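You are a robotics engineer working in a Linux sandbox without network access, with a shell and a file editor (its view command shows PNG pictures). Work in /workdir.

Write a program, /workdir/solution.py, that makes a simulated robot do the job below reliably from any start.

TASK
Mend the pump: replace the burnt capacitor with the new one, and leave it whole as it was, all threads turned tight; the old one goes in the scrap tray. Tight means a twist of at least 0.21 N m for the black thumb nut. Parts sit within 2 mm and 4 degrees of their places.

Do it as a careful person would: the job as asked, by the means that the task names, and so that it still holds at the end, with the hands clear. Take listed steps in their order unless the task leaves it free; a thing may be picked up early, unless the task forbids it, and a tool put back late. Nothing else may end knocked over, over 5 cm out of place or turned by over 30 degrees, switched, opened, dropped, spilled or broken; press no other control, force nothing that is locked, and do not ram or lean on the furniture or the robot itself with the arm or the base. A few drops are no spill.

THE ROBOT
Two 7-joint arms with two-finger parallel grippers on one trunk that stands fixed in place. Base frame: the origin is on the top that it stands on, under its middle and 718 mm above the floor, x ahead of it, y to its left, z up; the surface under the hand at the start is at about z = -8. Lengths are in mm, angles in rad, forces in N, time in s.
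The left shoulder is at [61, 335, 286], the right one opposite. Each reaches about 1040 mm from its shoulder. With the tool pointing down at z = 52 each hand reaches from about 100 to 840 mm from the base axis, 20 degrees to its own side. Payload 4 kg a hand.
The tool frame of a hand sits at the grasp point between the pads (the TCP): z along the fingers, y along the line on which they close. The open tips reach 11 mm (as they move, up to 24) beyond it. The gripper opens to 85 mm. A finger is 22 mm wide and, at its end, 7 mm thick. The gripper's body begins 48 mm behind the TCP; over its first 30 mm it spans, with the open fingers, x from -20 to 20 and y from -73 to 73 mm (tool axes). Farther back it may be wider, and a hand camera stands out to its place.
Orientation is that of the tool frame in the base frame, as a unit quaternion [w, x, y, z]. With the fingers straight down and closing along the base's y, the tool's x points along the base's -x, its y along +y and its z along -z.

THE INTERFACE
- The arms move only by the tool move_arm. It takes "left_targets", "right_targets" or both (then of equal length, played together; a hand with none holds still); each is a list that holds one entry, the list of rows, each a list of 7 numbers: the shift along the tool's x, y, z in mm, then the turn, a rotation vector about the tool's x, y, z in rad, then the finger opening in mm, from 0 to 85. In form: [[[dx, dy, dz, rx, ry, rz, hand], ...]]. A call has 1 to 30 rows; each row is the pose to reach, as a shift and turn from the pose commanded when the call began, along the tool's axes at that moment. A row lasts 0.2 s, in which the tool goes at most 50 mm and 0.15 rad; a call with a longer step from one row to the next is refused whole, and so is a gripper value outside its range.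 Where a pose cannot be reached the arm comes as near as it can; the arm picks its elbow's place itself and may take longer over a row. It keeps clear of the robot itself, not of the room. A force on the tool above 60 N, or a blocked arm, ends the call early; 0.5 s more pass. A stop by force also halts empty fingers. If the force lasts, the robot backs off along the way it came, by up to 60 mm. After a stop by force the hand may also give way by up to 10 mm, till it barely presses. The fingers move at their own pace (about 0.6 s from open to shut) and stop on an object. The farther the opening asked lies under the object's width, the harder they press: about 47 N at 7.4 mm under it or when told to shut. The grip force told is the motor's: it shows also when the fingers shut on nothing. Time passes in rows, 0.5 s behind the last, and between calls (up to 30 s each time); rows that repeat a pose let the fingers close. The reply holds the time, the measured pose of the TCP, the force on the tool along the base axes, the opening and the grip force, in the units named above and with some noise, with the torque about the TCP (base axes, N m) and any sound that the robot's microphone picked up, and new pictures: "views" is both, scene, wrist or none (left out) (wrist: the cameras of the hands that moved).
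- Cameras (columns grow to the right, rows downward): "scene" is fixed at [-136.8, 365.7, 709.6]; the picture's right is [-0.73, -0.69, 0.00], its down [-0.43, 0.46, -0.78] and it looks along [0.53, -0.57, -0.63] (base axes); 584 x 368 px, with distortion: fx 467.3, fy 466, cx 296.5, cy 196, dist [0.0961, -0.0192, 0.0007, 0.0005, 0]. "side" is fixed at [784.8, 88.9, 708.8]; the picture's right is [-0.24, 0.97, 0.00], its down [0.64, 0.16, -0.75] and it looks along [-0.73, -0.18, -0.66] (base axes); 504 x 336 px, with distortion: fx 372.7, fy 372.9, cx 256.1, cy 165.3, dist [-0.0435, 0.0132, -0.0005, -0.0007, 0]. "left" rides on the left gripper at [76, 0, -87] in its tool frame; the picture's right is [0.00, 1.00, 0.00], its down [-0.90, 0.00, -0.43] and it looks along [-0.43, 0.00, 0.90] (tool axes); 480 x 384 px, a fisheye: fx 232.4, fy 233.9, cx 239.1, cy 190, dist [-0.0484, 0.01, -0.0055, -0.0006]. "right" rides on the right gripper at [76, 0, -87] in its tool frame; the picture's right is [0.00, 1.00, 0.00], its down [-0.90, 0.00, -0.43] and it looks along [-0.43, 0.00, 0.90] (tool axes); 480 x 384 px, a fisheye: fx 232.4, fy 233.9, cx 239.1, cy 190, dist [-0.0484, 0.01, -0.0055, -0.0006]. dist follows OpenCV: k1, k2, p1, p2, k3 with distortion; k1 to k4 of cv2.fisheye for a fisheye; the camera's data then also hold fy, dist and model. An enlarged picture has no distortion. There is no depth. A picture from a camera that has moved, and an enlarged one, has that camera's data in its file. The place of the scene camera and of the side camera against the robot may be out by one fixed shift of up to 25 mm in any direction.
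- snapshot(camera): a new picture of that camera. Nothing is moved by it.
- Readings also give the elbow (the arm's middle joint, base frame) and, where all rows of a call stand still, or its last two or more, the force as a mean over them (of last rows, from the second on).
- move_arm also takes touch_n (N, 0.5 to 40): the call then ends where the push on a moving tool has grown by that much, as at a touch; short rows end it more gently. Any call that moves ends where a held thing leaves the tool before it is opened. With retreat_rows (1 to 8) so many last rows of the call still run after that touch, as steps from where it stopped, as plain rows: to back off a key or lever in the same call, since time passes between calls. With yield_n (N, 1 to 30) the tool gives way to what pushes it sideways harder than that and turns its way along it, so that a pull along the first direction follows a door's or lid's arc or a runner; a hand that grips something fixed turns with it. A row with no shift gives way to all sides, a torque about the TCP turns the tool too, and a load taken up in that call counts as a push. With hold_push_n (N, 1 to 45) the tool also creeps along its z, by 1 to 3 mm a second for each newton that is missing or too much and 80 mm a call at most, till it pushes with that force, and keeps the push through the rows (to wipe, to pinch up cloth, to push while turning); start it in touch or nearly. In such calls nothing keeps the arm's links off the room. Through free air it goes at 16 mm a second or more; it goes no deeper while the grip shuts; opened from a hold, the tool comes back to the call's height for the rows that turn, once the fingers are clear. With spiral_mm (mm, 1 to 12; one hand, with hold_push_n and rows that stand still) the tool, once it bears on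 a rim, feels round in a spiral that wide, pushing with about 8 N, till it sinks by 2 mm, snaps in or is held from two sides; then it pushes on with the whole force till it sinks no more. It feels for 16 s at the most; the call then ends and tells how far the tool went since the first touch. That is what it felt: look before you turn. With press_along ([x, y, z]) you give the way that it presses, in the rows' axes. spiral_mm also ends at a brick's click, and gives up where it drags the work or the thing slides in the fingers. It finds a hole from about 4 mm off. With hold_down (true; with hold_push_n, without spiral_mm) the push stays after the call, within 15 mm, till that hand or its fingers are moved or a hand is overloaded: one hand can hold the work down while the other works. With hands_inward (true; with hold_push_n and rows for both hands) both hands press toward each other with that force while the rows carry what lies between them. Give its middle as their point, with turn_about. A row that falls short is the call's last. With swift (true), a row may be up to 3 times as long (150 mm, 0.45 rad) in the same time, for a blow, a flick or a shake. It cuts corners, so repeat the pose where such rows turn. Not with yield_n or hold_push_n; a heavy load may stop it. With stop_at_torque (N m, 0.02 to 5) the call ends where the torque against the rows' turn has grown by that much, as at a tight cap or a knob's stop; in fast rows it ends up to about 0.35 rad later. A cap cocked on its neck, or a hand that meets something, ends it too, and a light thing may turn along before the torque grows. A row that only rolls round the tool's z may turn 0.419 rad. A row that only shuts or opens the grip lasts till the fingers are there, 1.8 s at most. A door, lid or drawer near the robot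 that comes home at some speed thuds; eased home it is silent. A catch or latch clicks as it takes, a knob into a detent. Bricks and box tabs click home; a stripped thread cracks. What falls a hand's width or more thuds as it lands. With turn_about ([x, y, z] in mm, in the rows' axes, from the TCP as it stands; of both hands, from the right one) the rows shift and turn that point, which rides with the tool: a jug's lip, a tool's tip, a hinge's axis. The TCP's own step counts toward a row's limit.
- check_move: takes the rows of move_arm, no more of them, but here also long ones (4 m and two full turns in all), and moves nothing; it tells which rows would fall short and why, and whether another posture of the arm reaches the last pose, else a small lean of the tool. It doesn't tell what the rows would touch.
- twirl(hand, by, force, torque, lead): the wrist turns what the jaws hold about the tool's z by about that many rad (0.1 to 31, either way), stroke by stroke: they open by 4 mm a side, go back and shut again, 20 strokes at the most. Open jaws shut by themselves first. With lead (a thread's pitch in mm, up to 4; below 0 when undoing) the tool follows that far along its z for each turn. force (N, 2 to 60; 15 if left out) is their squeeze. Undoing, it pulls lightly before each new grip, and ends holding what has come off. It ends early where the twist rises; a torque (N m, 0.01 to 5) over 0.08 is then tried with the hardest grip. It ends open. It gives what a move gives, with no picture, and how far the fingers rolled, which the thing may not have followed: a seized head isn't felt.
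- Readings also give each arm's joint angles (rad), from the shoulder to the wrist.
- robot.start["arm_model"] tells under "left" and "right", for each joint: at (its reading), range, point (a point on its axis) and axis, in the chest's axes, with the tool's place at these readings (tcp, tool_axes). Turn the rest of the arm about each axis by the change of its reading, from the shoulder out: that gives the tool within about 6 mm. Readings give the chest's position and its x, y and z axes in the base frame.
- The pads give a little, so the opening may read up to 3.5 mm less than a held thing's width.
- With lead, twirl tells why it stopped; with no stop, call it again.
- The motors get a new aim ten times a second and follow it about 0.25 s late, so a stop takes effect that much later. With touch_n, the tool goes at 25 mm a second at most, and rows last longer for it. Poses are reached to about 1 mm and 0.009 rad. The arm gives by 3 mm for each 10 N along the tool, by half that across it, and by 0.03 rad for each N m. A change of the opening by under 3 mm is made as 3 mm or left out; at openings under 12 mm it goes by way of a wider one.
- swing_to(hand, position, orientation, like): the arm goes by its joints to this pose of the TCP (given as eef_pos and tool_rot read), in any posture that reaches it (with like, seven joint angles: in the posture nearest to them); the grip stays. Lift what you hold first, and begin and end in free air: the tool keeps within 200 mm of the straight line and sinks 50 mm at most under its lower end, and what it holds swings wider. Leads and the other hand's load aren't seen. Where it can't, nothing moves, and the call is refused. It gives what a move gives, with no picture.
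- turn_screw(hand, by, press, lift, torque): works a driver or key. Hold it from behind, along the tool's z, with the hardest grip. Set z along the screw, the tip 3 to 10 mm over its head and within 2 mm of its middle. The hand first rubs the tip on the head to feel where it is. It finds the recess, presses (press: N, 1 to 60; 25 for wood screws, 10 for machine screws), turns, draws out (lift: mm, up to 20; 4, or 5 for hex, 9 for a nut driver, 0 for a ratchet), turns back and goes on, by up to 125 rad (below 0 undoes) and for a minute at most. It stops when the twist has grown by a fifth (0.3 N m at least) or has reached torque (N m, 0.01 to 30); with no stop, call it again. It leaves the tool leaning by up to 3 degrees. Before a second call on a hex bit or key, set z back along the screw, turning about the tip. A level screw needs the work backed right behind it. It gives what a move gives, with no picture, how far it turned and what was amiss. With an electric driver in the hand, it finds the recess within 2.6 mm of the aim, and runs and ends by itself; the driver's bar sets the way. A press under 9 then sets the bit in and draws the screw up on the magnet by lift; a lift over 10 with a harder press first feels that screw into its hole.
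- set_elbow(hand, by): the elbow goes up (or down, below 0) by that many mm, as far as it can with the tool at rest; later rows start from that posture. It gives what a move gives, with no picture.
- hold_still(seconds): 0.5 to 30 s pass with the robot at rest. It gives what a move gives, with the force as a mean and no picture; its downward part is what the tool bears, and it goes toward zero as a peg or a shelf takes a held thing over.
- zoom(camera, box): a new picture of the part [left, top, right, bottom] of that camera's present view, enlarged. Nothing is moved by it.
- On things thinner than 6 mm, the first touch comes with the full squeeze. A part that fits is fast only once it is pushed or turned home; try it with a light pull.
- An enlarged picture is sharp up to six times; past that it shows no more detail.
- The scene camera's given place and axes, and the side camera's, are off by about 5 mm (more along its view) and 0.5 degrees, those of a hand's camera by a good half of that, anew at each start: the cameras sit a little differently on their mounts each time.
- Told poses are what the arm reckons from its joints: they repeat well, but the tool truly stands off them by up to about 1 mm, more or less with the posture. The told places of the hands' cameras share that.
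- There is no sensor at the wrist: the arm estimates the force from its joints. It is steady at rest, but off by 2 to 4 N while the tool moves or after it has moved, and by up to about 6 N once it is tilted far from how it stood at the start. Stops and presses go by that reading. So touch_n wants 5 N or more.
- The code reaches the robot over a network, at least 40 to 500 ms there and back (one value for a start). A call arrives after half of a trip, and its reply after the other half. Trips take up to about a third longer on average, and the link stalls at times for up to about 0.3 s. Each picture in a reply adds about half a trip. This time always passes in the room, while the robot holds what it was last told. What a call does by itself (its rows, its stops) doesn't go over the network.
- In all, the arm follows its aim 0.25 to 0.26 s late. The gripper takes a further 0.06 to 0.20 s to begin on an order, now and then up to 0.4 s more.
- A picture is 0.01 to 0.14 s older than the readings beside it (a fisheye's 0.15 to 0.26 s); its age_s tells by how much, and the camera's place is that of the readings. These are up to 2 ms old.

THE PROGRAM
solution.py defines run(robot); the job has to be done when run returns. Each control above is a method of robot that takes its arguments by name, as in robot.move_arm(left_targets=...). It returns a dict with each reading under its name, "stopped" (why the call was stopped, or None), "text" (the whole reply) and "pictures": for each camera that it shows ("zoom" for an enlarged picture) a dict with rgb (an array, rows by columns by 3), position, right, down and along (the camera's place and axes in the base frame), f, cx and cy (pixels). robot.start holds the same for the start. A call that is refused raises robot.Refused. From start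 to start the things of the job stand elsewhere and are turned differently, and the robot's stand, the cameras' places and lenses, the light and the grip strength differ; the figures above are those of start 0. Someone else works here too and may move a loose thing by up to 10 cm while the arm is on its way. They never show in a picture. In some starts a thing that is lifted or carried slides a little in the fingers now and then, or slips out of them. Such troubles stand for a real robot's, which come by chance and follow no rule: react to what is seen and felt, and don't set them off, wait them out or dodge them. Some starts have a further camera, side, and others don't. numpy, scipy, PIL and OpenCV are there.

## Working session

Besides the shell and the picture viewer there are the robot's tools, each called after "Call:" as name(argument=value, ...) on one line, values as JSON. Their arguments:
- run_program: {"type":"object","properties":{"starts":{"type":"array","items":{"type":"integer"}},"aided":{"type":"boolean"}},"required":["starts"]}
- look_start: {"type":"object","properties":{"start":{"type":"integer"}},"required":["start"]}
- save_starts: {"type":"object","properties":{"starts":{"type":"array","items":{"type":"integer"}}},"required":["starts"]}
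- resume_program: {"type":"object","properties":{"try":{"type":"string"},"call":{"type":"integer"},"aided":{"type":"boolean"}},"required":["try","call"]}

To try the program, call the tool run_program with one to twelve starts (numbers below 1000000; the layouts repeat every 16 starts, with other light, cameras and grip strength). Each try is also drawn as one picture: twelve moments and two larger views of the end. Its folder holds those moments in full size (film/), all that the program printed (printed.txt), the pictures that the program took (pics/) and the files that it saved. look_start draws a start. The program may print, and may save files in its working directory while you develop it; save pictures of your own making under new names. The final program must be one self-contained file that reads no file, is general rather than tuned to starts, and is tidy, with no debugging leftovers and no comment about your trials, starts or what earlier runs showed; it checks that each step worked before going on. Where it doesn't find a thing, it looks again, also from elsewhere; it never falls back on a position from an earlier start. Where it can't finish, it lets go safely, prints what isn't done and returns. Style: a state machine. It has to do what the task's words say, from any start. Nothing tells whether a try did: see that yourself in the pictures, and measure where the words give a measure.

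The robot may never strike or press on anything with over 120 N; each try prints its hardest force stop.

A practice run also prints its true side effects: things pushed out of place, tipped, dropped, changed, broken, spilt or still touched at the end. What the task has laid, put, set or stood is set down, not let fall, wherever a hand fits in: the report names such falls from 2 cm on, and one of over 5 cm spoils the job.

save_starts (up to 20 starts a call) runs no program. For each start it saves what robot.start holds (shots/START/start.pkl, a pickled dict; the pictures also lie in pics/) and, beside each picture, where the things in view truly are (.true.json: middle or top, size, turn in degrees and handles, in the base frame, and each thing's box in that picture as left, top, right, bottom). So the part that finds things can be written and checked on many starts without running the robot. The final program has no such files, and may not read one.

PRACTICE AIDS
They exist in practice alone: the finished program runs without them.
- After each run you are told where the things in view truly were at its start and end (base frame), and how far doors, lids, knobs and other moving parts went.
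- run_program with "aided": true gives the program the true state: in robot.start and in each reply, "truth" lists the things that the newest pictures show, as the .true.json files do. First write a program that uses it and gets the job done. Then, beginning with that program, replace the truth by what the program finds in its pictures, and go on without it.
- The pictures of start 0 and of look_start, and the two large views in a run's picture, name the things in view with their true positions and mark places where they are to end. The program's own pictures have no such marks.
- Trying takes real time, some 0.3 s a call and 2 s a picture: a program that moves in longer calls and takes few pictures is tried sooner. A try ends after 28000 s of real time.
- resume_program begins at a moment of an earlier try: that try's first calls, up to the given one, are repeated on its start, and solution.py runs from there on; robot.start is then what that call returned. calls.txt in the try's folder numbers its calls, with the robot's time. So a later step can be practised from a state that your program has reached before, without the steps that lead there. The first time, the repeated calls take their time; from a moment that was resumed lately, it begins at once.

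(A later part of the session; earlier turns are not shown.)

Call:
run_program(starts=[2,5,13,15], aided=true)

```text
start 2: the program ran to its end; ended at 510 s after 192 calls; force stops 0; side effects: none; picture: runs/011_start2/film.png
truly, at the start (base frame, mm): blue water pump middle [292.0, -14.0, 90.0], turned -86.0 degrees; grey terminal cover middle [291.0, -2.0, 144.0], turned -86.0 degrees; new capacitor middle [265.0, 233.0, 11.0], turned 117.0 degrees; black thumb nut middle [292.0, -24.0, 183.0], turned 109.0 degrees; scrap tray top [191.0, -277.0, 1.0], turned -100.0 degrees; water pump leaflet middle [467.0, -90.0, 125.0], turned -103.0 degrees; spares block middle [317.0, 175.0, 7.0], turned -77.0 degrees; work cloth middle [665.0, 90.0, -2.0], its own corners [[477.0, 538.0, -1.0], [348.0, -267.0, -2.0], [828.0, -310.0, -2.0], [979.0, 411.0, -1.0]], 100% lying open; scrap tray middle [191.0, -277.0, 11.0], turned -100.0 degrees
truly, at the end (base frame, mm): blue water pump middle [291.0, -12.0, 90.0], turned -86.0 degrees; grey terminal cover middle [291.0, -6.0, 154.0], turned -86.0 degrees; new capacitor middle [289.0, 18.0, 137.0], turned 93.0 degrees; black thumb nut middle [142.0, -115.0, 5.0], turned -47.0 degrees; burnt capacitor middle [192.0, -277.0, 30.0], turned 147.0 degrees; scrap tray top [191.0, -277.0, 1.0], turned -100.0 degrees; water pump leaflet middle [467.0, -90.0, 125.0], turned -103.0 degrees; spares block middle [317.0, 175.0, 7.0], turned -77.0 degrees; scrap tray middle [191.0, -277.0, 11.0], turned -100.0 degrees
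truly, parts that move: red side cutters handle turns from 0 (shut) to 38 (open) degrees: -0 at the start, -0 to -0 on the way, -0 at the end; orange side cutters handle turns from 0 (shut) to 38 (open) degrees: 0 at the start, 0 to 0 on the way, 0 at the end
fit_cover the cover is not where it was

start 5: the program ran to its end; ended at 333 s after 115 calls; force stops 0; side effects: scrap tray was pushed out of place; burnt capacitor is still touched; picture: runs/011_start5/film.png
truly, at the start (base frame, mm): blue water pump middle [153.0, -109.0, 86.0], turned -68.0 degrees; grey terminal cover middle [148.0, -98.0, 141.0], turned -68.0 degrees; new capacitor middle [307.0, 75.0, 6.0], turned -143.0 degrees; black thumb nut middle [157.0, -119.0, 183.0], turned -100.0 degrees; scrap tray top [303.0, -297.0, -5.0], turned -81.0 degrees; water pump leaflet middle [474.0, -90.0, 115.0], turned -85.0 degrees; red side cutters middle [678.0, -40.0, 0.0], turned 50.0 degrees; work cloth middle [609.0, 141.0, -8.0], its own corners [[295.0, 513.0, -7.0], [414.0, -294.0, -8.0], [885.0, -191.0, -9.0], [813.0, 542.0, -8.0]], 100% lying open; red side cutters handle middle [688.0, -64.0, 0.0], turned to -0.0 degrees (shut 0.0, open 38.0); spares block middle [275.0, 131.0, 1.0], turned -88.0 degrees
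truly, at the end (base frame, mm): blue water pump middle [320.0, -342.0, 102.0], turned -63.0 degrees; grey terminal cover middle [320.0, -129.0, 22.0], turned -120.0 degrees; new capacitor middle [307.0, 75.0, 6.0], turned -143.0 degrees; black thumb nut middle [277.0, -60.0, -1.0], turned 118.0 degrees; burnt capacitor middle [299.0, -304.0, 140.0], turned -63.0 degrees; scrap tray top [390.0, -426.0, -5.0], turned -79.0 degrees; scrap tray middle [390.0, -426.0, 4.0], turned -79.0 degrees; cotton thread middle [513.0, -286.0, -8.0]; water pump leaflet middle [474.0, -90.0, 115.0], turned -85.0 degrees; cotton thread middle [633.0, -253.0, -8.0]
truly, parts that move: red side cutters handle turns from 0 (shut) to 38 (open) degrees: -0 at the start, -0 to -0 on the way, -0 at the end
scrap_old the left arm stopped on its way: stopped in row 4 (left hand): the arm was blocked; the commanded pose is now the measured one

start 13: the program ran to its end; ended at 829 s after 208 calls; force stops 0; side effects: none; picture: runs/011_start13/film.png
truly, at the start (base frame, mm): blue water pump middle [234.0, 30.0, 95.0], turned -110.0 degrees; grey terminal cover middle [239.0, 42.0, 150.0], turned -110.0 degrees; new capacitor middle [207.0, 297.0, 13.0], turned 86.0 degrees; black thumb nut middle [231.0, 20.0, 190.0], turned -110.0 degrees; scrap tray top [288.0, -216.0, 3.0], turned -97.0 degrees; water pump leaflet middle [476.0, 34.0, 125.0], turned -84.0 degrees; scrap tray middle [288.0, -216.0, 12.0], turned -97.0 degrees
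truly, at the end (base frame, mm): blue water pump middle [235.0, 30.0, 95.0], turned -109.0 degrees; grey terminal cover middle [240.0, 43.0, 150.0], turned -109.0 degrees; new capacitor middle [244.0, 60.0, 149.0], turned -109.0 degrees; black thumb nut middle [231.0, 20.0, 190.0], turned -146.0 degrees; burnt capacitor middle [289.0, -216.0, 32.0], turned -142.0 degrees; scrap tray top [288.0, -216.0, 3.0], turned -97.0 degrees; water pump leaflet middle [476.0, 34.0, 125.0], turned -84.0 degrees; spares block middle [202.0, 224.0, 9.0], turned -97.0 degrees; scrap tray middle [288.0, -216.0, 12.0], turned -97.0 degrees
truly, parts that move: red side cutters handle turns from 0 (shut) to 38 (open) degrees: -0 at the start, -0 to -0 on the way, -0 at the end; orange side cutters handle turns from 0 (shut) to 38 (open) degrees: 0 at the start, 0 to 0 on the way, 0 at the end

start 15: the program ran to its end; ended at 442 s after 190 calls; force stops 0; side effects: none; picture: runs/011_start15/film.png
truly, at the start (base frame, mm): blue water pump middle [264.0, -66.0, 90.0], turned -79.0 degrees; grey terminal cover middle [261.0, -54.0, 143.0], turned -79.0 degrees; new capacitor middle [244.0, 141.0, 13.0], turned -99.0 degrees; black thumb nut middle [266.0, -76.0, 182.0], turned 168.0 degrees; scrap tray top [283.0, -257.0, 3.0], turned -73.0 degrees; water pump leaflet middle [462.0, -7.0, 123.0], turned -78.0 degrees; scrap tray middle [283.0, -257.0, 12.0], turned -73.0 degrees
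truly, at the end (base frame, mm): blue water pump middle [263.0, -65.0, 90.0], turned -79.0 degrees; grey terminal cover middle [284.0, -31.0, 149.0], turned 1.0 degrees; new capacitor middle [258.0, -35.0, 137.0], turned 102.0 degrees; black thumb nut middle [116.0, -136.0, 7.0], turned 6.0 degrees; burnt capacitor middle [284.0, -256.0, 31.0], turned -118.0 degrees; scrap tray top [283.0, -257.0, 3.0], turned -73.0 degrees; water pump leaflet middle [462.0, -5.0, 123.0], turned -78.0 degrees; scrap tray middle [283.0, -257.0, 12.0], turned -73.0 degrees; spares block middle [183.0, 185.0, 9.0], turned -47.0 degrees; red side cutters middle [659.0, 67.0, 8.0], turned 57.0 degrees; red side cutters handle middle [672.0, 44.0, 7.0], turned to -0.0 degrees (shut 0.0, open 38.0)
truly, parts that move: orange side cutters handle turns from 0 (shut) to 38 (open) degrees: -0 at the start, -0 to -0 on the way, -0 at the end; red side cutters handle turns from 0 (shut) to 38 (open) degrees: -0 at the start, -0 to -0 on the way, -0 at the end
fit_cover the cover is not where it was
```

```bash
cd /workdir && cat runs/011_start13/log.txt | cut -c1-330 | grep -v "^  picture" | sed -n '60,400p' | sed -e 's/q=\[[^]]*\] //' | cut -c1-260
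```

```text
  #78 move_arm left n=1  t=391.6 p=[111.6, -130.4, 25.8] F=[0.6, 1.3, -0.7] M=[-0.22, 0.19, 0.01] w=40.0/0.1 
  #79 move_arm left n=2  t=393.0 p=[111.8, -130.0, 76.7] F=[-1.0, 0.6, -2.2] M=[-0.11, -0.04, -0.21] w=40.0/0.0 
STATE lift_cover Mon Jan  4 04:43:09 2027
  #82 move_arm left n=12  t=397.6 p=[238.4, 42.5, 243.5] F=[-1.7, 0.1, -1.6] M=[-0.13, -0.19, -0.06] w=75.2/0.1 
cover seen [-0.34 -0.11  0.03] 0.07361962075648407
  #84 move_arm left n=1  t=399.4 p=[238.4, 42.8, 223.1] F=[-1.6, 0.5, -0.8] M=[-0.07, -0.02, -0.2] w=75.2/0.0 
  #85 move_arm left n=1  t=400.6 p=[238.4, 42.8, 223.6] F=[-1.5, 0.7, -0.8] M=[-0.1, -0.01, -0.2] w=75.2/0.0 
  #86 move_arm left n=2  t=401.9 p=[238.8, 41.6, 223.6] F=[-1.3, 0.9, -1.1] M=[-0.15, 0.05, -0.27] w=75.2/0.1 
  #87 move_arm left n=11 {'touch_n': 10} t=405.1 p=[239.0, 40.9, 173.4] F=[-0.6, 0.6, -1.4] M=[0.01, 0.05, 0.01] w=75.2/0.1 
  #88 move_arm left n=1  t=407.1 p=[238.9, 41.1, 173.4] F=[-0.3, 0.4, -0.8] M=[0.07, 0.03, 0.0] w=56.0/21.1 
  #89 move_arm left n=4  t=408.8 p=[239.1, 41.5, 185.3] F=[-1.7, 0.0, -2.8] M=[0.0, -0.23, -0.36] w=56.0/21.6 
  #90 move_arm left n=7  t=411.2 p=[238.9, 42.1, 261.0] F=[-0.7, 1.4, -4.3] M=[-0.22, 0.0, -0.08] w=56.0/21.8 
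STATE park_cover Mon Jan  4 04:43:25 2027
  #91 move_arm left n=12  t=415.2 p=[163.7, -220.4, 98.6] F=[-0.9, 0.9, -1.1] M=[-0.1, -0.2, -0.13] w=56.0/21.4 
  #92 move_arm left n=8 {'touch_n': 9} t=417.8 p=[164.2, -220.7, 60.2] F=[-0.9, 0.4, -1.4] M=[-0.14, -0.12, 0.0] w=56.0/21.8 
  #93 move_arm left n=13 {'touch_n': 7.0} t=420.9 p=[164.6, -220.3, 53.3] F=[-0.2, 1.6, -0.4] M=[-0.33, -0.05, -0.02] w=56.0/21.4 stopped in row 11 (left hand): the force on the tool changed by as much as was asked; the commanded pose now lies on the row's lin
  #94 move_arm left n=1  t=422.2 p=[164.6, -220.5, 53.3] F=[-0.3, 1.0, -0.8] M=[-0.29, -0.02, -0.01] w=68.5/0.1 
  #95 move_arm left n=2  t=423.7 p=[164.6, -220.6, 103.6] F=[-1.2, 0.7, -1.3] M=[-0.12, -0.26, -0.01] w=68.5/0.1 
STATE pull_old Mon Jan  4 04:43:40 2027
  #96 move_arm left n=12  t=427.1 p=[243.1, 57.8, 233.7] F=[-1.4, 0.0, -0.4] M=[-0.11, -0.19, -0.18] w=44.5/0.0 
  #98 move_arm left n=1  t=428.9 p=[243.4, 57.4, 228.3] F=[-1.8, -0.3, -1.1] M=[-0.08, -0.29, -0.16] w=44.5/0.0 
  #99 move_arm left n=1  t=430.0 p=[243.5, 57.4, 228.5] F=[-2.0, -0.3, -1.1] M=[-0.11, -0.32, -0.18] w=44.5/0.0 
  #100 move_arm left n=2  t=431.4 p=[244.4, 57.6, 228.5] F=[-2.1, -0.6, -1.4] M=[-0.08, -0.31, -0.14] w=44.5/0.1 
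  #101 move_arm left n=11 {'touch_n': 10} t=434.5 p=[244.1, 57.0, 178.0] F=[-0.9, 0.9, 0.2] M=[-0.09, -0.03, -0.1] w=44.5/0.1 
  #102 move_arm left n=1  t=436.0 p=[244.2, 56.9, 178.5] F=[-0.7, 0.9, 0.6] M=[-0.06, -0.04, -0.1] w=29.5/43.8 
  #103 move_arm left n=12  t=439.4 p=[244.1, 57.2, 202.5] F=[-2.0, 1.8, -1.5] M=[-0.27, -0.31, -0.18] w=29.5/43.9 heard: pop
  #104 move_arm left n=6  t=441.5 p=[243.9, 56.8, 267.6] F=[-1.2, 0.8, -2.3] M=[-0.34, 0.08, -0.14] w=29.5/43.4 
STATE scrap_old Mon Jan  4 04:43:55 2027
  #106 move_arm left n=8  t=444.9 p=[287.9, -216.5, 148.6] F=[-0.6, 1.7, -1.5] M=[-0.36, -0.09, -0.05] w=29.5/43.7 
  #108 move_arm left n=4  t=447.3 p=[287.5, -216.0, 111.1] F=[-1.5, 0.6, -1.7] M=[-0.18, -0.09, -0.09] w=29.5/44.1 
  #109 move_arm left n=8 {'touch_n': 9} t=449.9 p=[287.5, -216.3, 71.3] F=[-1.3, 1.8, -1.4] M=[-0.21, -0.07, 0.01] w=29.5/44.0 
  #110 move_arm left n=12 {'touch_n': 7.0} t=452.5 p=[288.2, -216.7, 67.4] F=[-2.5, 2.3, -1.1] M=[-0.11, -0.25, 0.02] w=29.5/43.8 stopped in row 9 (left hand): the force on the tool changed by as much as was asked; the commanded pose now lies on the row's line
  #111 move_arm left n=1  t=453.8 p=[288.3, -216.7, 67.3] F=[-2.5, 1.8, -1.2] M=[-0.09, -0.27, 0.01] w=42.0/0.1 
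  #112 move_arm left n=2  t=455.2 p=[288.0, -216.0, 117.2] F=[0.2, 0.1, -1.4] M=[-0.19, 0.05, -0.02] w=42.0/0.0 
STATE pick_new Mon Jan  4 04:44:07 2027
  #113 move_arm left n=10  t=458.4 p=[475.5, -34.0, 285.7] F=[-2.0, 0.9, -1.1] M=[-0.16, -0.22, -0.04] w=42.0/0.0 
  #114 move_arm left n=9  t=461.3 p=[545.0, 286.7, 367.8] F=[-0.2, 0.8, -0.1] M=[-0.22, -0.05, -0.03] w=42.0/0.0 
  #115 move_arm left n=9  t=464.2 p=[383.5, 559.7, 418.8] F=[-0.4, 1.2, -1.5] M=[-0.4, 0.02, -0.05] w=42.0/0.1 
  #116 swing_to left n=0  t=466.7 p=[380.4, 559.6, 420.9] F=[-1.3, 1.3, -1.4] M=[-0.48, 0.06, -0.05] w=42.0/0.0 
  #117 move_arm right n=11  t=470.1 p=[563.3, -200.3, 364.9] F=[0.7, -0.4, 2.1] M=[0.06, 0.1, 0.0] w=85.2/0.1 
  #118 move_arm right n=11  t=473.9 p=[422.0, 150.4, 281.9] F=[-0.3, -1.0, 0.1] M=[0.13, -0.09, 0.18] w=85.2/0.1 
  #119 move_arm right n=10  t=477.6 p=[204.7, 296.9, 123.4] F=[-0.5, -0.2, 1.7] M=[0.04, -0.16, 0.15] w=85.2/0.1 
  #122 move_arm right n=13  t=483.0 p=[220.0, 274.0, 79.6] F=[-0.6, 0.6, 1.9] M=[-0.19, -0.06, 0.12] w=85.2/0.0 
  #123 swing_to right n=0  t=486.2 p=[223.2, 274.5, 79.3] F=[-0.2, 0.0, -0.5] M=[-0.07, 0.13, -0.09] w=85.2/0.2 
can seen right [-0.23  0.27  0.15] [-0.39  0.04 -0.63] 0.93 0.64 [  0.39  -0.4  -88.5 ]
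  #125 move_arm right n=5  t=488.9 p=[227.1, 296.3, 86.3] F=[-0.6, 1.0, 0.5] M=[-0.15, -0.08, 0.03] w=43.5/0.1 
can seen right [ 0.06 -0.33  0.23] [-0.24 -0.07 -0.32] 0.89 0.66 [  0.14  -0.06 -86.  ]
  #127 move_arm right n=1  t=490.9 p=[224.3, 296.4, 72.6] F=[0.0, 0.4, 0.6] M=[-0.07, -0.03, 0.08] w=43.5/0.2 
  #128 move_arm right n=1  t=492.0 p=[224.4, 296.1, 71.9] F=[0.2, 0.1, 0.3] M=[0.06, 0.05, 0.04] w=43.5/0.0 
  #129 move_arm right n=10 {'touch_n': 10} t=494.9 p=[216.1, 297.2, 27.2] F=[0.2, 0.0, 1.4] M=[0.11, 0.09, 0.28] w=43.5/0.1 
  #130 move_arm right n=1  t=496.4 p=[216.5, 297.3, 27.6] F=[0.2, 0.0, 1.6] M=[0.1, 0.07, 0.29] w=29.2/43.7 
  #131 move_arm right n=4  t=498.2 p=[228.4, 295.8, 87.0] F=[1.0, 0.2, -0.3] M=[-0.03, 0.05, 0.02] w=29.2/43.4 
STATE hand_over Mon Jan  4 04:44:41 2027
can seen right [-0.38  0.63  0.37] [-0.2   0.   -0.27] 0.7 0.62 [ -0.29   0.39 -86.  ]
between 0 47.999689130051635
between 1 47.99968913005162
meeting 15.186554482185075 [400. 160. 160.] [0.   0.84 0.54]
  #133 move_arm right n=7  t=501.8 p=[286.9, 263.5, 148.8] F=[-0.8, -0.2, -1.2] M=[0.13, 0.03, -0.07] w=29.2/44.0 
  #134 move_arm right n=7  t=504.2 p=[399.3, 158.6, 177.8] F=[0.1, -0.3, -1.5] M=[0.2, -0.06, 0.04] w=29.2/43.1 
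can seen right [ 0.21  0.13 -0.67] [ 0.04 -0.4  -0.54] 0.71 0.69 [-0.46 -0.06 -1.25]
  #136 move_arm left n=11  t=508.1 p=[399.8, 275.3, 236.4] F=[0.9, 2.2, 1.0] M=[-0.15, 0.33, -0.27] w=50.0/0.0 
  #139 move_arm left n=2  t=510.7 p=[399.2, 232.8, 208.3] F=[1.4, 2.3, 0.6] M=[-0.1, 0.47, -0.38] w=50.0/0.2 
  #140 move_arm left n=2  t=512.0 p=[400.2, 233.8, 209.5] F=[1.8, 2.3, 0.0] M=[-0.23, 0.42, -0.47] w=50.0/0.0 
  #141 move_arm left n=2  t=513.4 p=[398.9, 233.6, 208.3] F=[1.1, 2.1, 0.1] M=[-0.19, 0.35, -0.36] w=50.0/0.0 
can seen left [0.94 0.01 0.22] [ 0.3  -1.47 -0.15] 0.68 0.23 [  0.05   0.13 -13.25]
  #143 move_arm left n=1  t=515.2 p=[398.6, 227.9, 205.1] F=[0.9, 1.7, -0.1] M=[-0.23, 0.36, -0.24] w=50.0/0.0 
  #144 move_arm left n=8 {'touch_n': 10} t=517.8 p=[398.3, 204.2, 189.4] F=[-0.6, 1.7, 0.1] M=[-0.04, 0.28, 0.15] w=50.0/0.1 
  #145 move_arm left n=1  t=519.3 p=[398.3, 204.5, 189.7] F=[0.7, 2.6, -0.1] M=[-0.36, 0.39, 0.05] w=29.5/44.0 
  #146 move_arm right n=1  t=520.6 p=[399.4, 158.9, 177.5] F=[0.3, -0.1, -0.4] M=[0.01, -0.08, 0.02] w=55.5/0.1 
  #147 move_arm right n=2  t=522.0 p=[399.8, 127.6, 209.5] F=[1.0, -0.1, -0.9] M=[0.2, 0.23, 0.18] w=55.5/0.0 
  #148 move_arm right n=1  t=523.1 p=[399.1, 102.5, 185.4] F=[0.5, 0.5, -1.3] M=[0.18, 0.24, 0.14] w=55.5/0.2 
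grasp [[ 1.   -0.    0.   -0.19]
 [-0.   -1.   -0.   -0.19]
 [ 0.    0.   -1.   53.92]]
can seen right [-0.87  0.44 -0.96] [-0.15 -0.35 -0.48] 0.85 0.64 [ 0.19 -0.2   1.  ]
grasp [[ 1.   -0.02 -0.   -1.05]
 [-0.02 -1.    0.   -0.62]
 [-0.   -0.   -1.   54.88]]
can seen left [ 0.29 -0.71 -0.45] [ 1.77 -2.03 -0.86] 0.64 0.22 [ -0.32  -0.03 -76.75]
grasp [[ 1.   -0.02  0.   -0.75]
 [-0.02 -1.   -0.    0.08]
 [ 0.    0.   -1.   55.33]]
  #151 move_arm right n=2  t=526.0 p=[399.3, 67.3, 221.5] F=[0.6, 0.9, -1.9] M=[0.04, 0.24, -0.05] w=55.5/0.0 
  #152 move_arm right n=9  t=529.5 p=[512.9, -229.9, 319.7] F=[1.6, -0.3, 0.5] M=[0.13, 0.45, 0.12] w=55.5/0.1 
  #153 move_arm right n=9  t=532.2 p=[379.7, -559.9, 420.3] F=[-0.1, 0.9, 0.4] M=[-0.01, 0.15, -0.15] w=55.5/0.1 
  #154 swing_to right n=0  t=535.0 p=[380.1, -559.7, 419.3] F=[-0.3, 0.7, 0.7] M=[-0.05, -0.05, -0.01] w=55.5/0.0 
STATE plug_in Mon Jan  4 04:45:21 2027
  #155 move_arm left n=9  t=537.7 p=[277.9, 116.9, 205.2] F=[-0.6, 1.7, -0.6] M=[-0.09, 0.04, 0.25] w=29.5/43.5 
  #156 move_arm left n=8  t=540.3 p=[244.6, 57.5, 270.3] F=[-0.7, 1.7, -1.5] M=[-0.14, 0.1, -0.2] w=29.5/43.9 
  #157 swing_to left n=0  t=542.8 p=[244.7, 58.8, 269.7] F=[0.1, 1.2, -1.9] M=[-0.12, 0.0, -0.22] w=29.5/43.5 
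  #158 move_arm left n=1  t=543.9 p=[244.8, 58.8, 269.7] F=[-0.2, 1.3, -1.9] M=[-0.12, -0.03, -0.22] w=29.5/44.0 
  #159 move_arm left n=2  t=545.2 p=[245.0, 57.7, 270.5] F=[-1.2, 0.9, -1.9] M=[-0.13, -0.19, -0.19] w=29.5/43.8 
can seen left [ 0.22  0.13 -0.  ] [-0.52  1.01  0.27] 0.35 0.06 [ -0.6   -0.02 -10.  ]
  #162 move_arm left n=4  t=548.4 p=[244.8, 58.2, 194.7] F=[-1.4, 0.3, -1.7] M=[-0.14, -0.2, -0.03] w=29.5/43.8 
  #163 move_arm left n=2  t=549.7 p=[244.8, 58.1, 195.2] F=[-1.3, 0.1, -1.8] M=[-0.13, -0.18, -0.02] w=29.5/43.9 
  #165 move_arm left n=23 {'touch_n': 7.0} t=553.6 p=[244.8, 58.2, 189.9] F=[-0.8, 1.6, -0.6] M=[-0.35, -0.05, -0.13] w=29.5/44.0 stopped in row 12 (left hand): the force on the tool changed by as much as was asked; the commanded pose now lies on the row's lin
PLUG touch True [ 0.14 -0.03 -9.96]
  #166 move_arm left n=5 {'hold_push_n': 30.0, 'spiral_mm': 3.0} t=567.1 p=[240.3, 61.5, 184.0] F=[0.0, 1.0, -0.5] M=[-0.17, -0.32, -0.19] w=29.5/44.1 the left tool went since the first touch: [-4.4, 3.4, -4.5] | stopped in row 5 (left hand): it sank and bears
stopped in row 5 (left hand): it sank and bears again, or is held from two sides; the commanded pose is now the measured one
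PLUG pushed [ 1.64 -5.39 -4.04]
  #167 move_arm left n=1  t=568.4 p=[240.3, 61.5, 183.9] F=[0.0, 0.8, -0.8] M=[-0.17, -0.34, -0.18] w=42.0/0.0 
PLUG open [ 1.64 -5.39 -3.94]
  #168 move_arm left n=2  t=569.8 p=[238.2, 65.1, 239.3] F=[-0.8, 0.0, -1.8] M=[0.1, -0.06, -0.23] w=42.0/0.0 
STATE fit_cover Mon Jan  4 04:45:58 2027
  #170 move_arm left n=11  t=573.7 p=[164.7, -219.5, 123.1] F=[-0.6, 1.0, -1.0] M=[-0.28, -0.07, -0.02] w=74.8/0.1 
cover seen [ 0.45  0.5  -0.23] 0.29519365473899584
  #172 move_arm left n=1  t=575.5 p=[164.5, -220.6, 103.6] F=[-0.2, 1.5, -0.7] M=[-0.21, 0.08, -0.08] w=74.8/0.0 
  #173 move_arm left n=1  t=576.7 p=[164.6, -220.3, 103.7] F=[-0.1, 1.3, -0.7] M=[-0.19, 0.1, -0.08] w=74.8/0.0 
  #174 move_arm left n=11 {'touch_n': 10} t=579.8 p=[165.1, -219.9, 52.5] F=[-1.6, 0.6, -0.7] M=[-0.09, -0.11, -0.03] w=74.8/0.1 
  #175 move_arm left n=1  t=581.4 p=[165.2, -220.0, 53.4] F=[-1.8, 0.9, -0.2] M=[-0.13, -0.11, -0.05] w=56.0/22.0 
  #176 move_arm left n=3  t=582.9 p=[165.3, -220.2, 83.0] F=[-2.3, 0.9, -2.7] M=[-0.3, -0.3, -0.24] w=56.0/21.6 
  #177 move_arm left n=13  t=586.5 p=[238.6, 42.7, 265.5] F=[-2.4, -0.1, -2.6] M=[0.03, -0.4, -0.12] w=56.0/21.9 
  #178 move_arm left n=1  t=587.6 p=[238.4, 42.4, 265.4] F=[-2.3, 0.0, -2.1] M=[0.02, -0.36, -0.14] w=56.0/21.5 
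COVER in hand [[ 1.    0.   -0.   -1.35]
 [-0.    1.    0.   -0.46]
 [ 0.   -0.    1.    0.77]] 0.3313085851152383
  #180 move_arm left n=1  t=589.4 p=[239.0, 40.9, 249.5] F=[-1.4, 1.1, -1.6] M=[-0.11, -0.22, 0.02] w=56.0/22.1 
  #181 move_arm left n=2  t=590.7 p=[237.9, 40.9, 249.5] F=[-1.3, 1.6, -2.0] M=[-0.18, -0.2, -0.02] w=56.0/21.7 
  #182 move_arm left n=2  t=592.0 p=[239.1, 41.2, 249.1] F=[-1.3, 0.8, -1.8] M=[-0.15, -0.25, 0.0] w=56.0/21.3 
  #183 move_arm left n=13 {'touch_n': 9} t=595.6 p=[239.0, 40.5, 189.2] F=[-1.1, 0.4, -1.9] M=[-0.01, -0.35, 0.13] w=56.0/21.5 
COVER False
  #184 move_arm left n=1  t=596.7 p=[239.0, 40.6, 189.0] F=[-1.2, 0.5, -1.8] M=[-0.01, -0.37, 0.13] w=56.0/21.8 
  #185 move_arm left n=2  t=598.0 p=[238.5, 40.9, 188.8] F=[-0.5, 0.8, -1.9] M=[-0.11, -0.16, 0.1] w=56.0/21.2 
  #186 move_arm left n=20 {'touch_n': 7.0} t=601.9 p=[238.4, 42.0, 177.2] F=[-1.0, 1.8, -1.6] M=[0.06, -0.13, -0.07] w=56.0/21.7 stopped in row 15 (left hand): the force on the tool changed by as much as was asked; the commanded pose now lies on the row's line
COVER touch True [ 1.03 -0.53 -4.28]
  #187 move_arm left n=1  t=603.4 p=[238.6, 40.8, 177.2] F=[-0.2, -0.1, -0.9] M=[-0.06, -0.11, -0.22] w=68.5/0.0 
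  #188 move_arm left n=2  t=604.8 p=[237.9, 41.3, 247.9] F=[-0.5, 0.6, -1.4] M=[-0.02, -0.06, -0.21] w=68.5/0.0 
cover seen [-0.92 -0.61 -0.29] 0.7383444432017343
STATE screw_on Mon Jan  4 04:46:34 2027
  #190 move_arm left n=11  t=608.6 p=[110.9, -132.7, 87.4] F=[0.3, 2.3, -1.4] M=[-0.38, 0.22, -0.05] w=50.5/0.0 
  #192 move_arm left n=1  t=610.4 p=[111.0, -131.8, 77.0] F=[-0.7, 2.1, -1.4] M=[-0.28, -0.02, -0.03] w=50.5/0.1 
  #193 move_arm left n=1  t=611.5 p=[111.1, -131.9, 77.1] F=[-0.5, 2.1, -1.1] M=[-0.26, 0.01, -0.03] w=50.5/0.0 
  #194 move_arm left n=2  t=612.9 p=[112.2, -130.9, 76.0] F=[-0.2, 1.8, 0.1] M=[-0.24, 0.03, -0.14] w=50.5/0.0 
  #195 move_arm left n=11 {'touch_n': 10} t=616.0 p=[111.2, -131.0, 26.2] F=[-2.0, 0.7, -1.6] M=[-0.33, -0.36, 0.09] w=50.5/0.1 
  #196 move_arm left n=1  t=618.0 p=[111.2, -130.8, 26.2] F=[-2.0, 0.7, -1.6] M=[-0.33, -0.36, 0.09] w=28.0/44.0 
  #197 move_arm left n=4  t=619.8 p=[111.4, -131.3, 76.1] F=[-1.4, 0.7, -2.6] M=[-0.1, -0.04, -0.08] w=28.0/44.5 
  #198 move_arm left n=13  t=623.5 p=[230.7, 19.7, 254.1] F=[-1.0, 0.7, -0.7] M=[-0.12, -0.27, -0.05] w=28.0/43.8 
  #200 move_arm left n=1  t=625.2 p=[231.2, 19.7, 222.6] F=[0.3, 0.3, -0.4] M=[-0.2, 0.09, -0.05] w=28.0/43.6 
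  #201 move_arm left n=2  t=626.6 p=[230.9, 20.1, 222.5] F=[1.0, -0.1, -0.7] M=[-0.07, 0.07, -0.22] w=28.0/43.3 
  #202 move_arm left n=18 {'touch_n': 6} t=630.0 p=[231.6, 19.2, 215.7] F=[1.5, -0.3, 0.1] M=[-0.25, 0.18, -0.14] w=28.0/43.3 stopped in row 12 (left hand): the force on the tool changed by as much as was asked; the commanded pose now lies on the row's line, a
NUT touch True [-0.57  0.95 -7.39]
  #203 twirl left n=0 {'by': 25.0, 'force': 25.0, 'lead': 1.0, 'torque': 0.3} t=698.0 p=[231.7, 19.6, 213.2] F=[-0.5, 0.5, -1.4] M=[-0.02, 0.0, -0.07] w=42.0/0.0 fingers rolled: 17.977 | strokes: 6
NUT None [-0.17  0.91 -4.89]
  #204 twirl left n=0 {'by': 25.0, 'force': 25.0, 'lead': 1.0, 'torque': 0.3} t=759.0 p=[231.7, 20.4, 210.7] F=[-0.1, 2.4, -1.3] M=[-0.37, 0.14, -0.03] w=42.0/0.0 fingers rolled: 13.439 | strokes: 5
NUT None [ 0.57  0.65 -2.38]
  #205 twirl left n=0 {'by': 25.0, 'force': 25.0, 'lead': 1.0, 'torque': 0.3} t=825.2 p=[231.6, 19.4, 209.3] F=[-1.3, 0.7, -1.7] M=[-0.13, -0.26, -0.1] w=42.0/0.1 fingers rolled: 10.21 | strokes: 6 | stopped: the twist at the wrist rose to the torque asked for
NUT the twist at the wrist rose to the torque asked for [-0.41  0.87 -0.99]
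  #206 move_arm left n=1  t=826.5 p=[231.6, 19.4, 209.3] F=[-1.3, 0.5, -1.4] M=[-0.11, -0.28, -0.09] w=50.0/0.1 
  #207 move_arm left n=2  t=827.9 p=[231.8, 19.1, 269.4] F=[-0.8, 1.0, -1.2] M=[-0.26, 0.01, -0.05] w=50.0/0.0 
```

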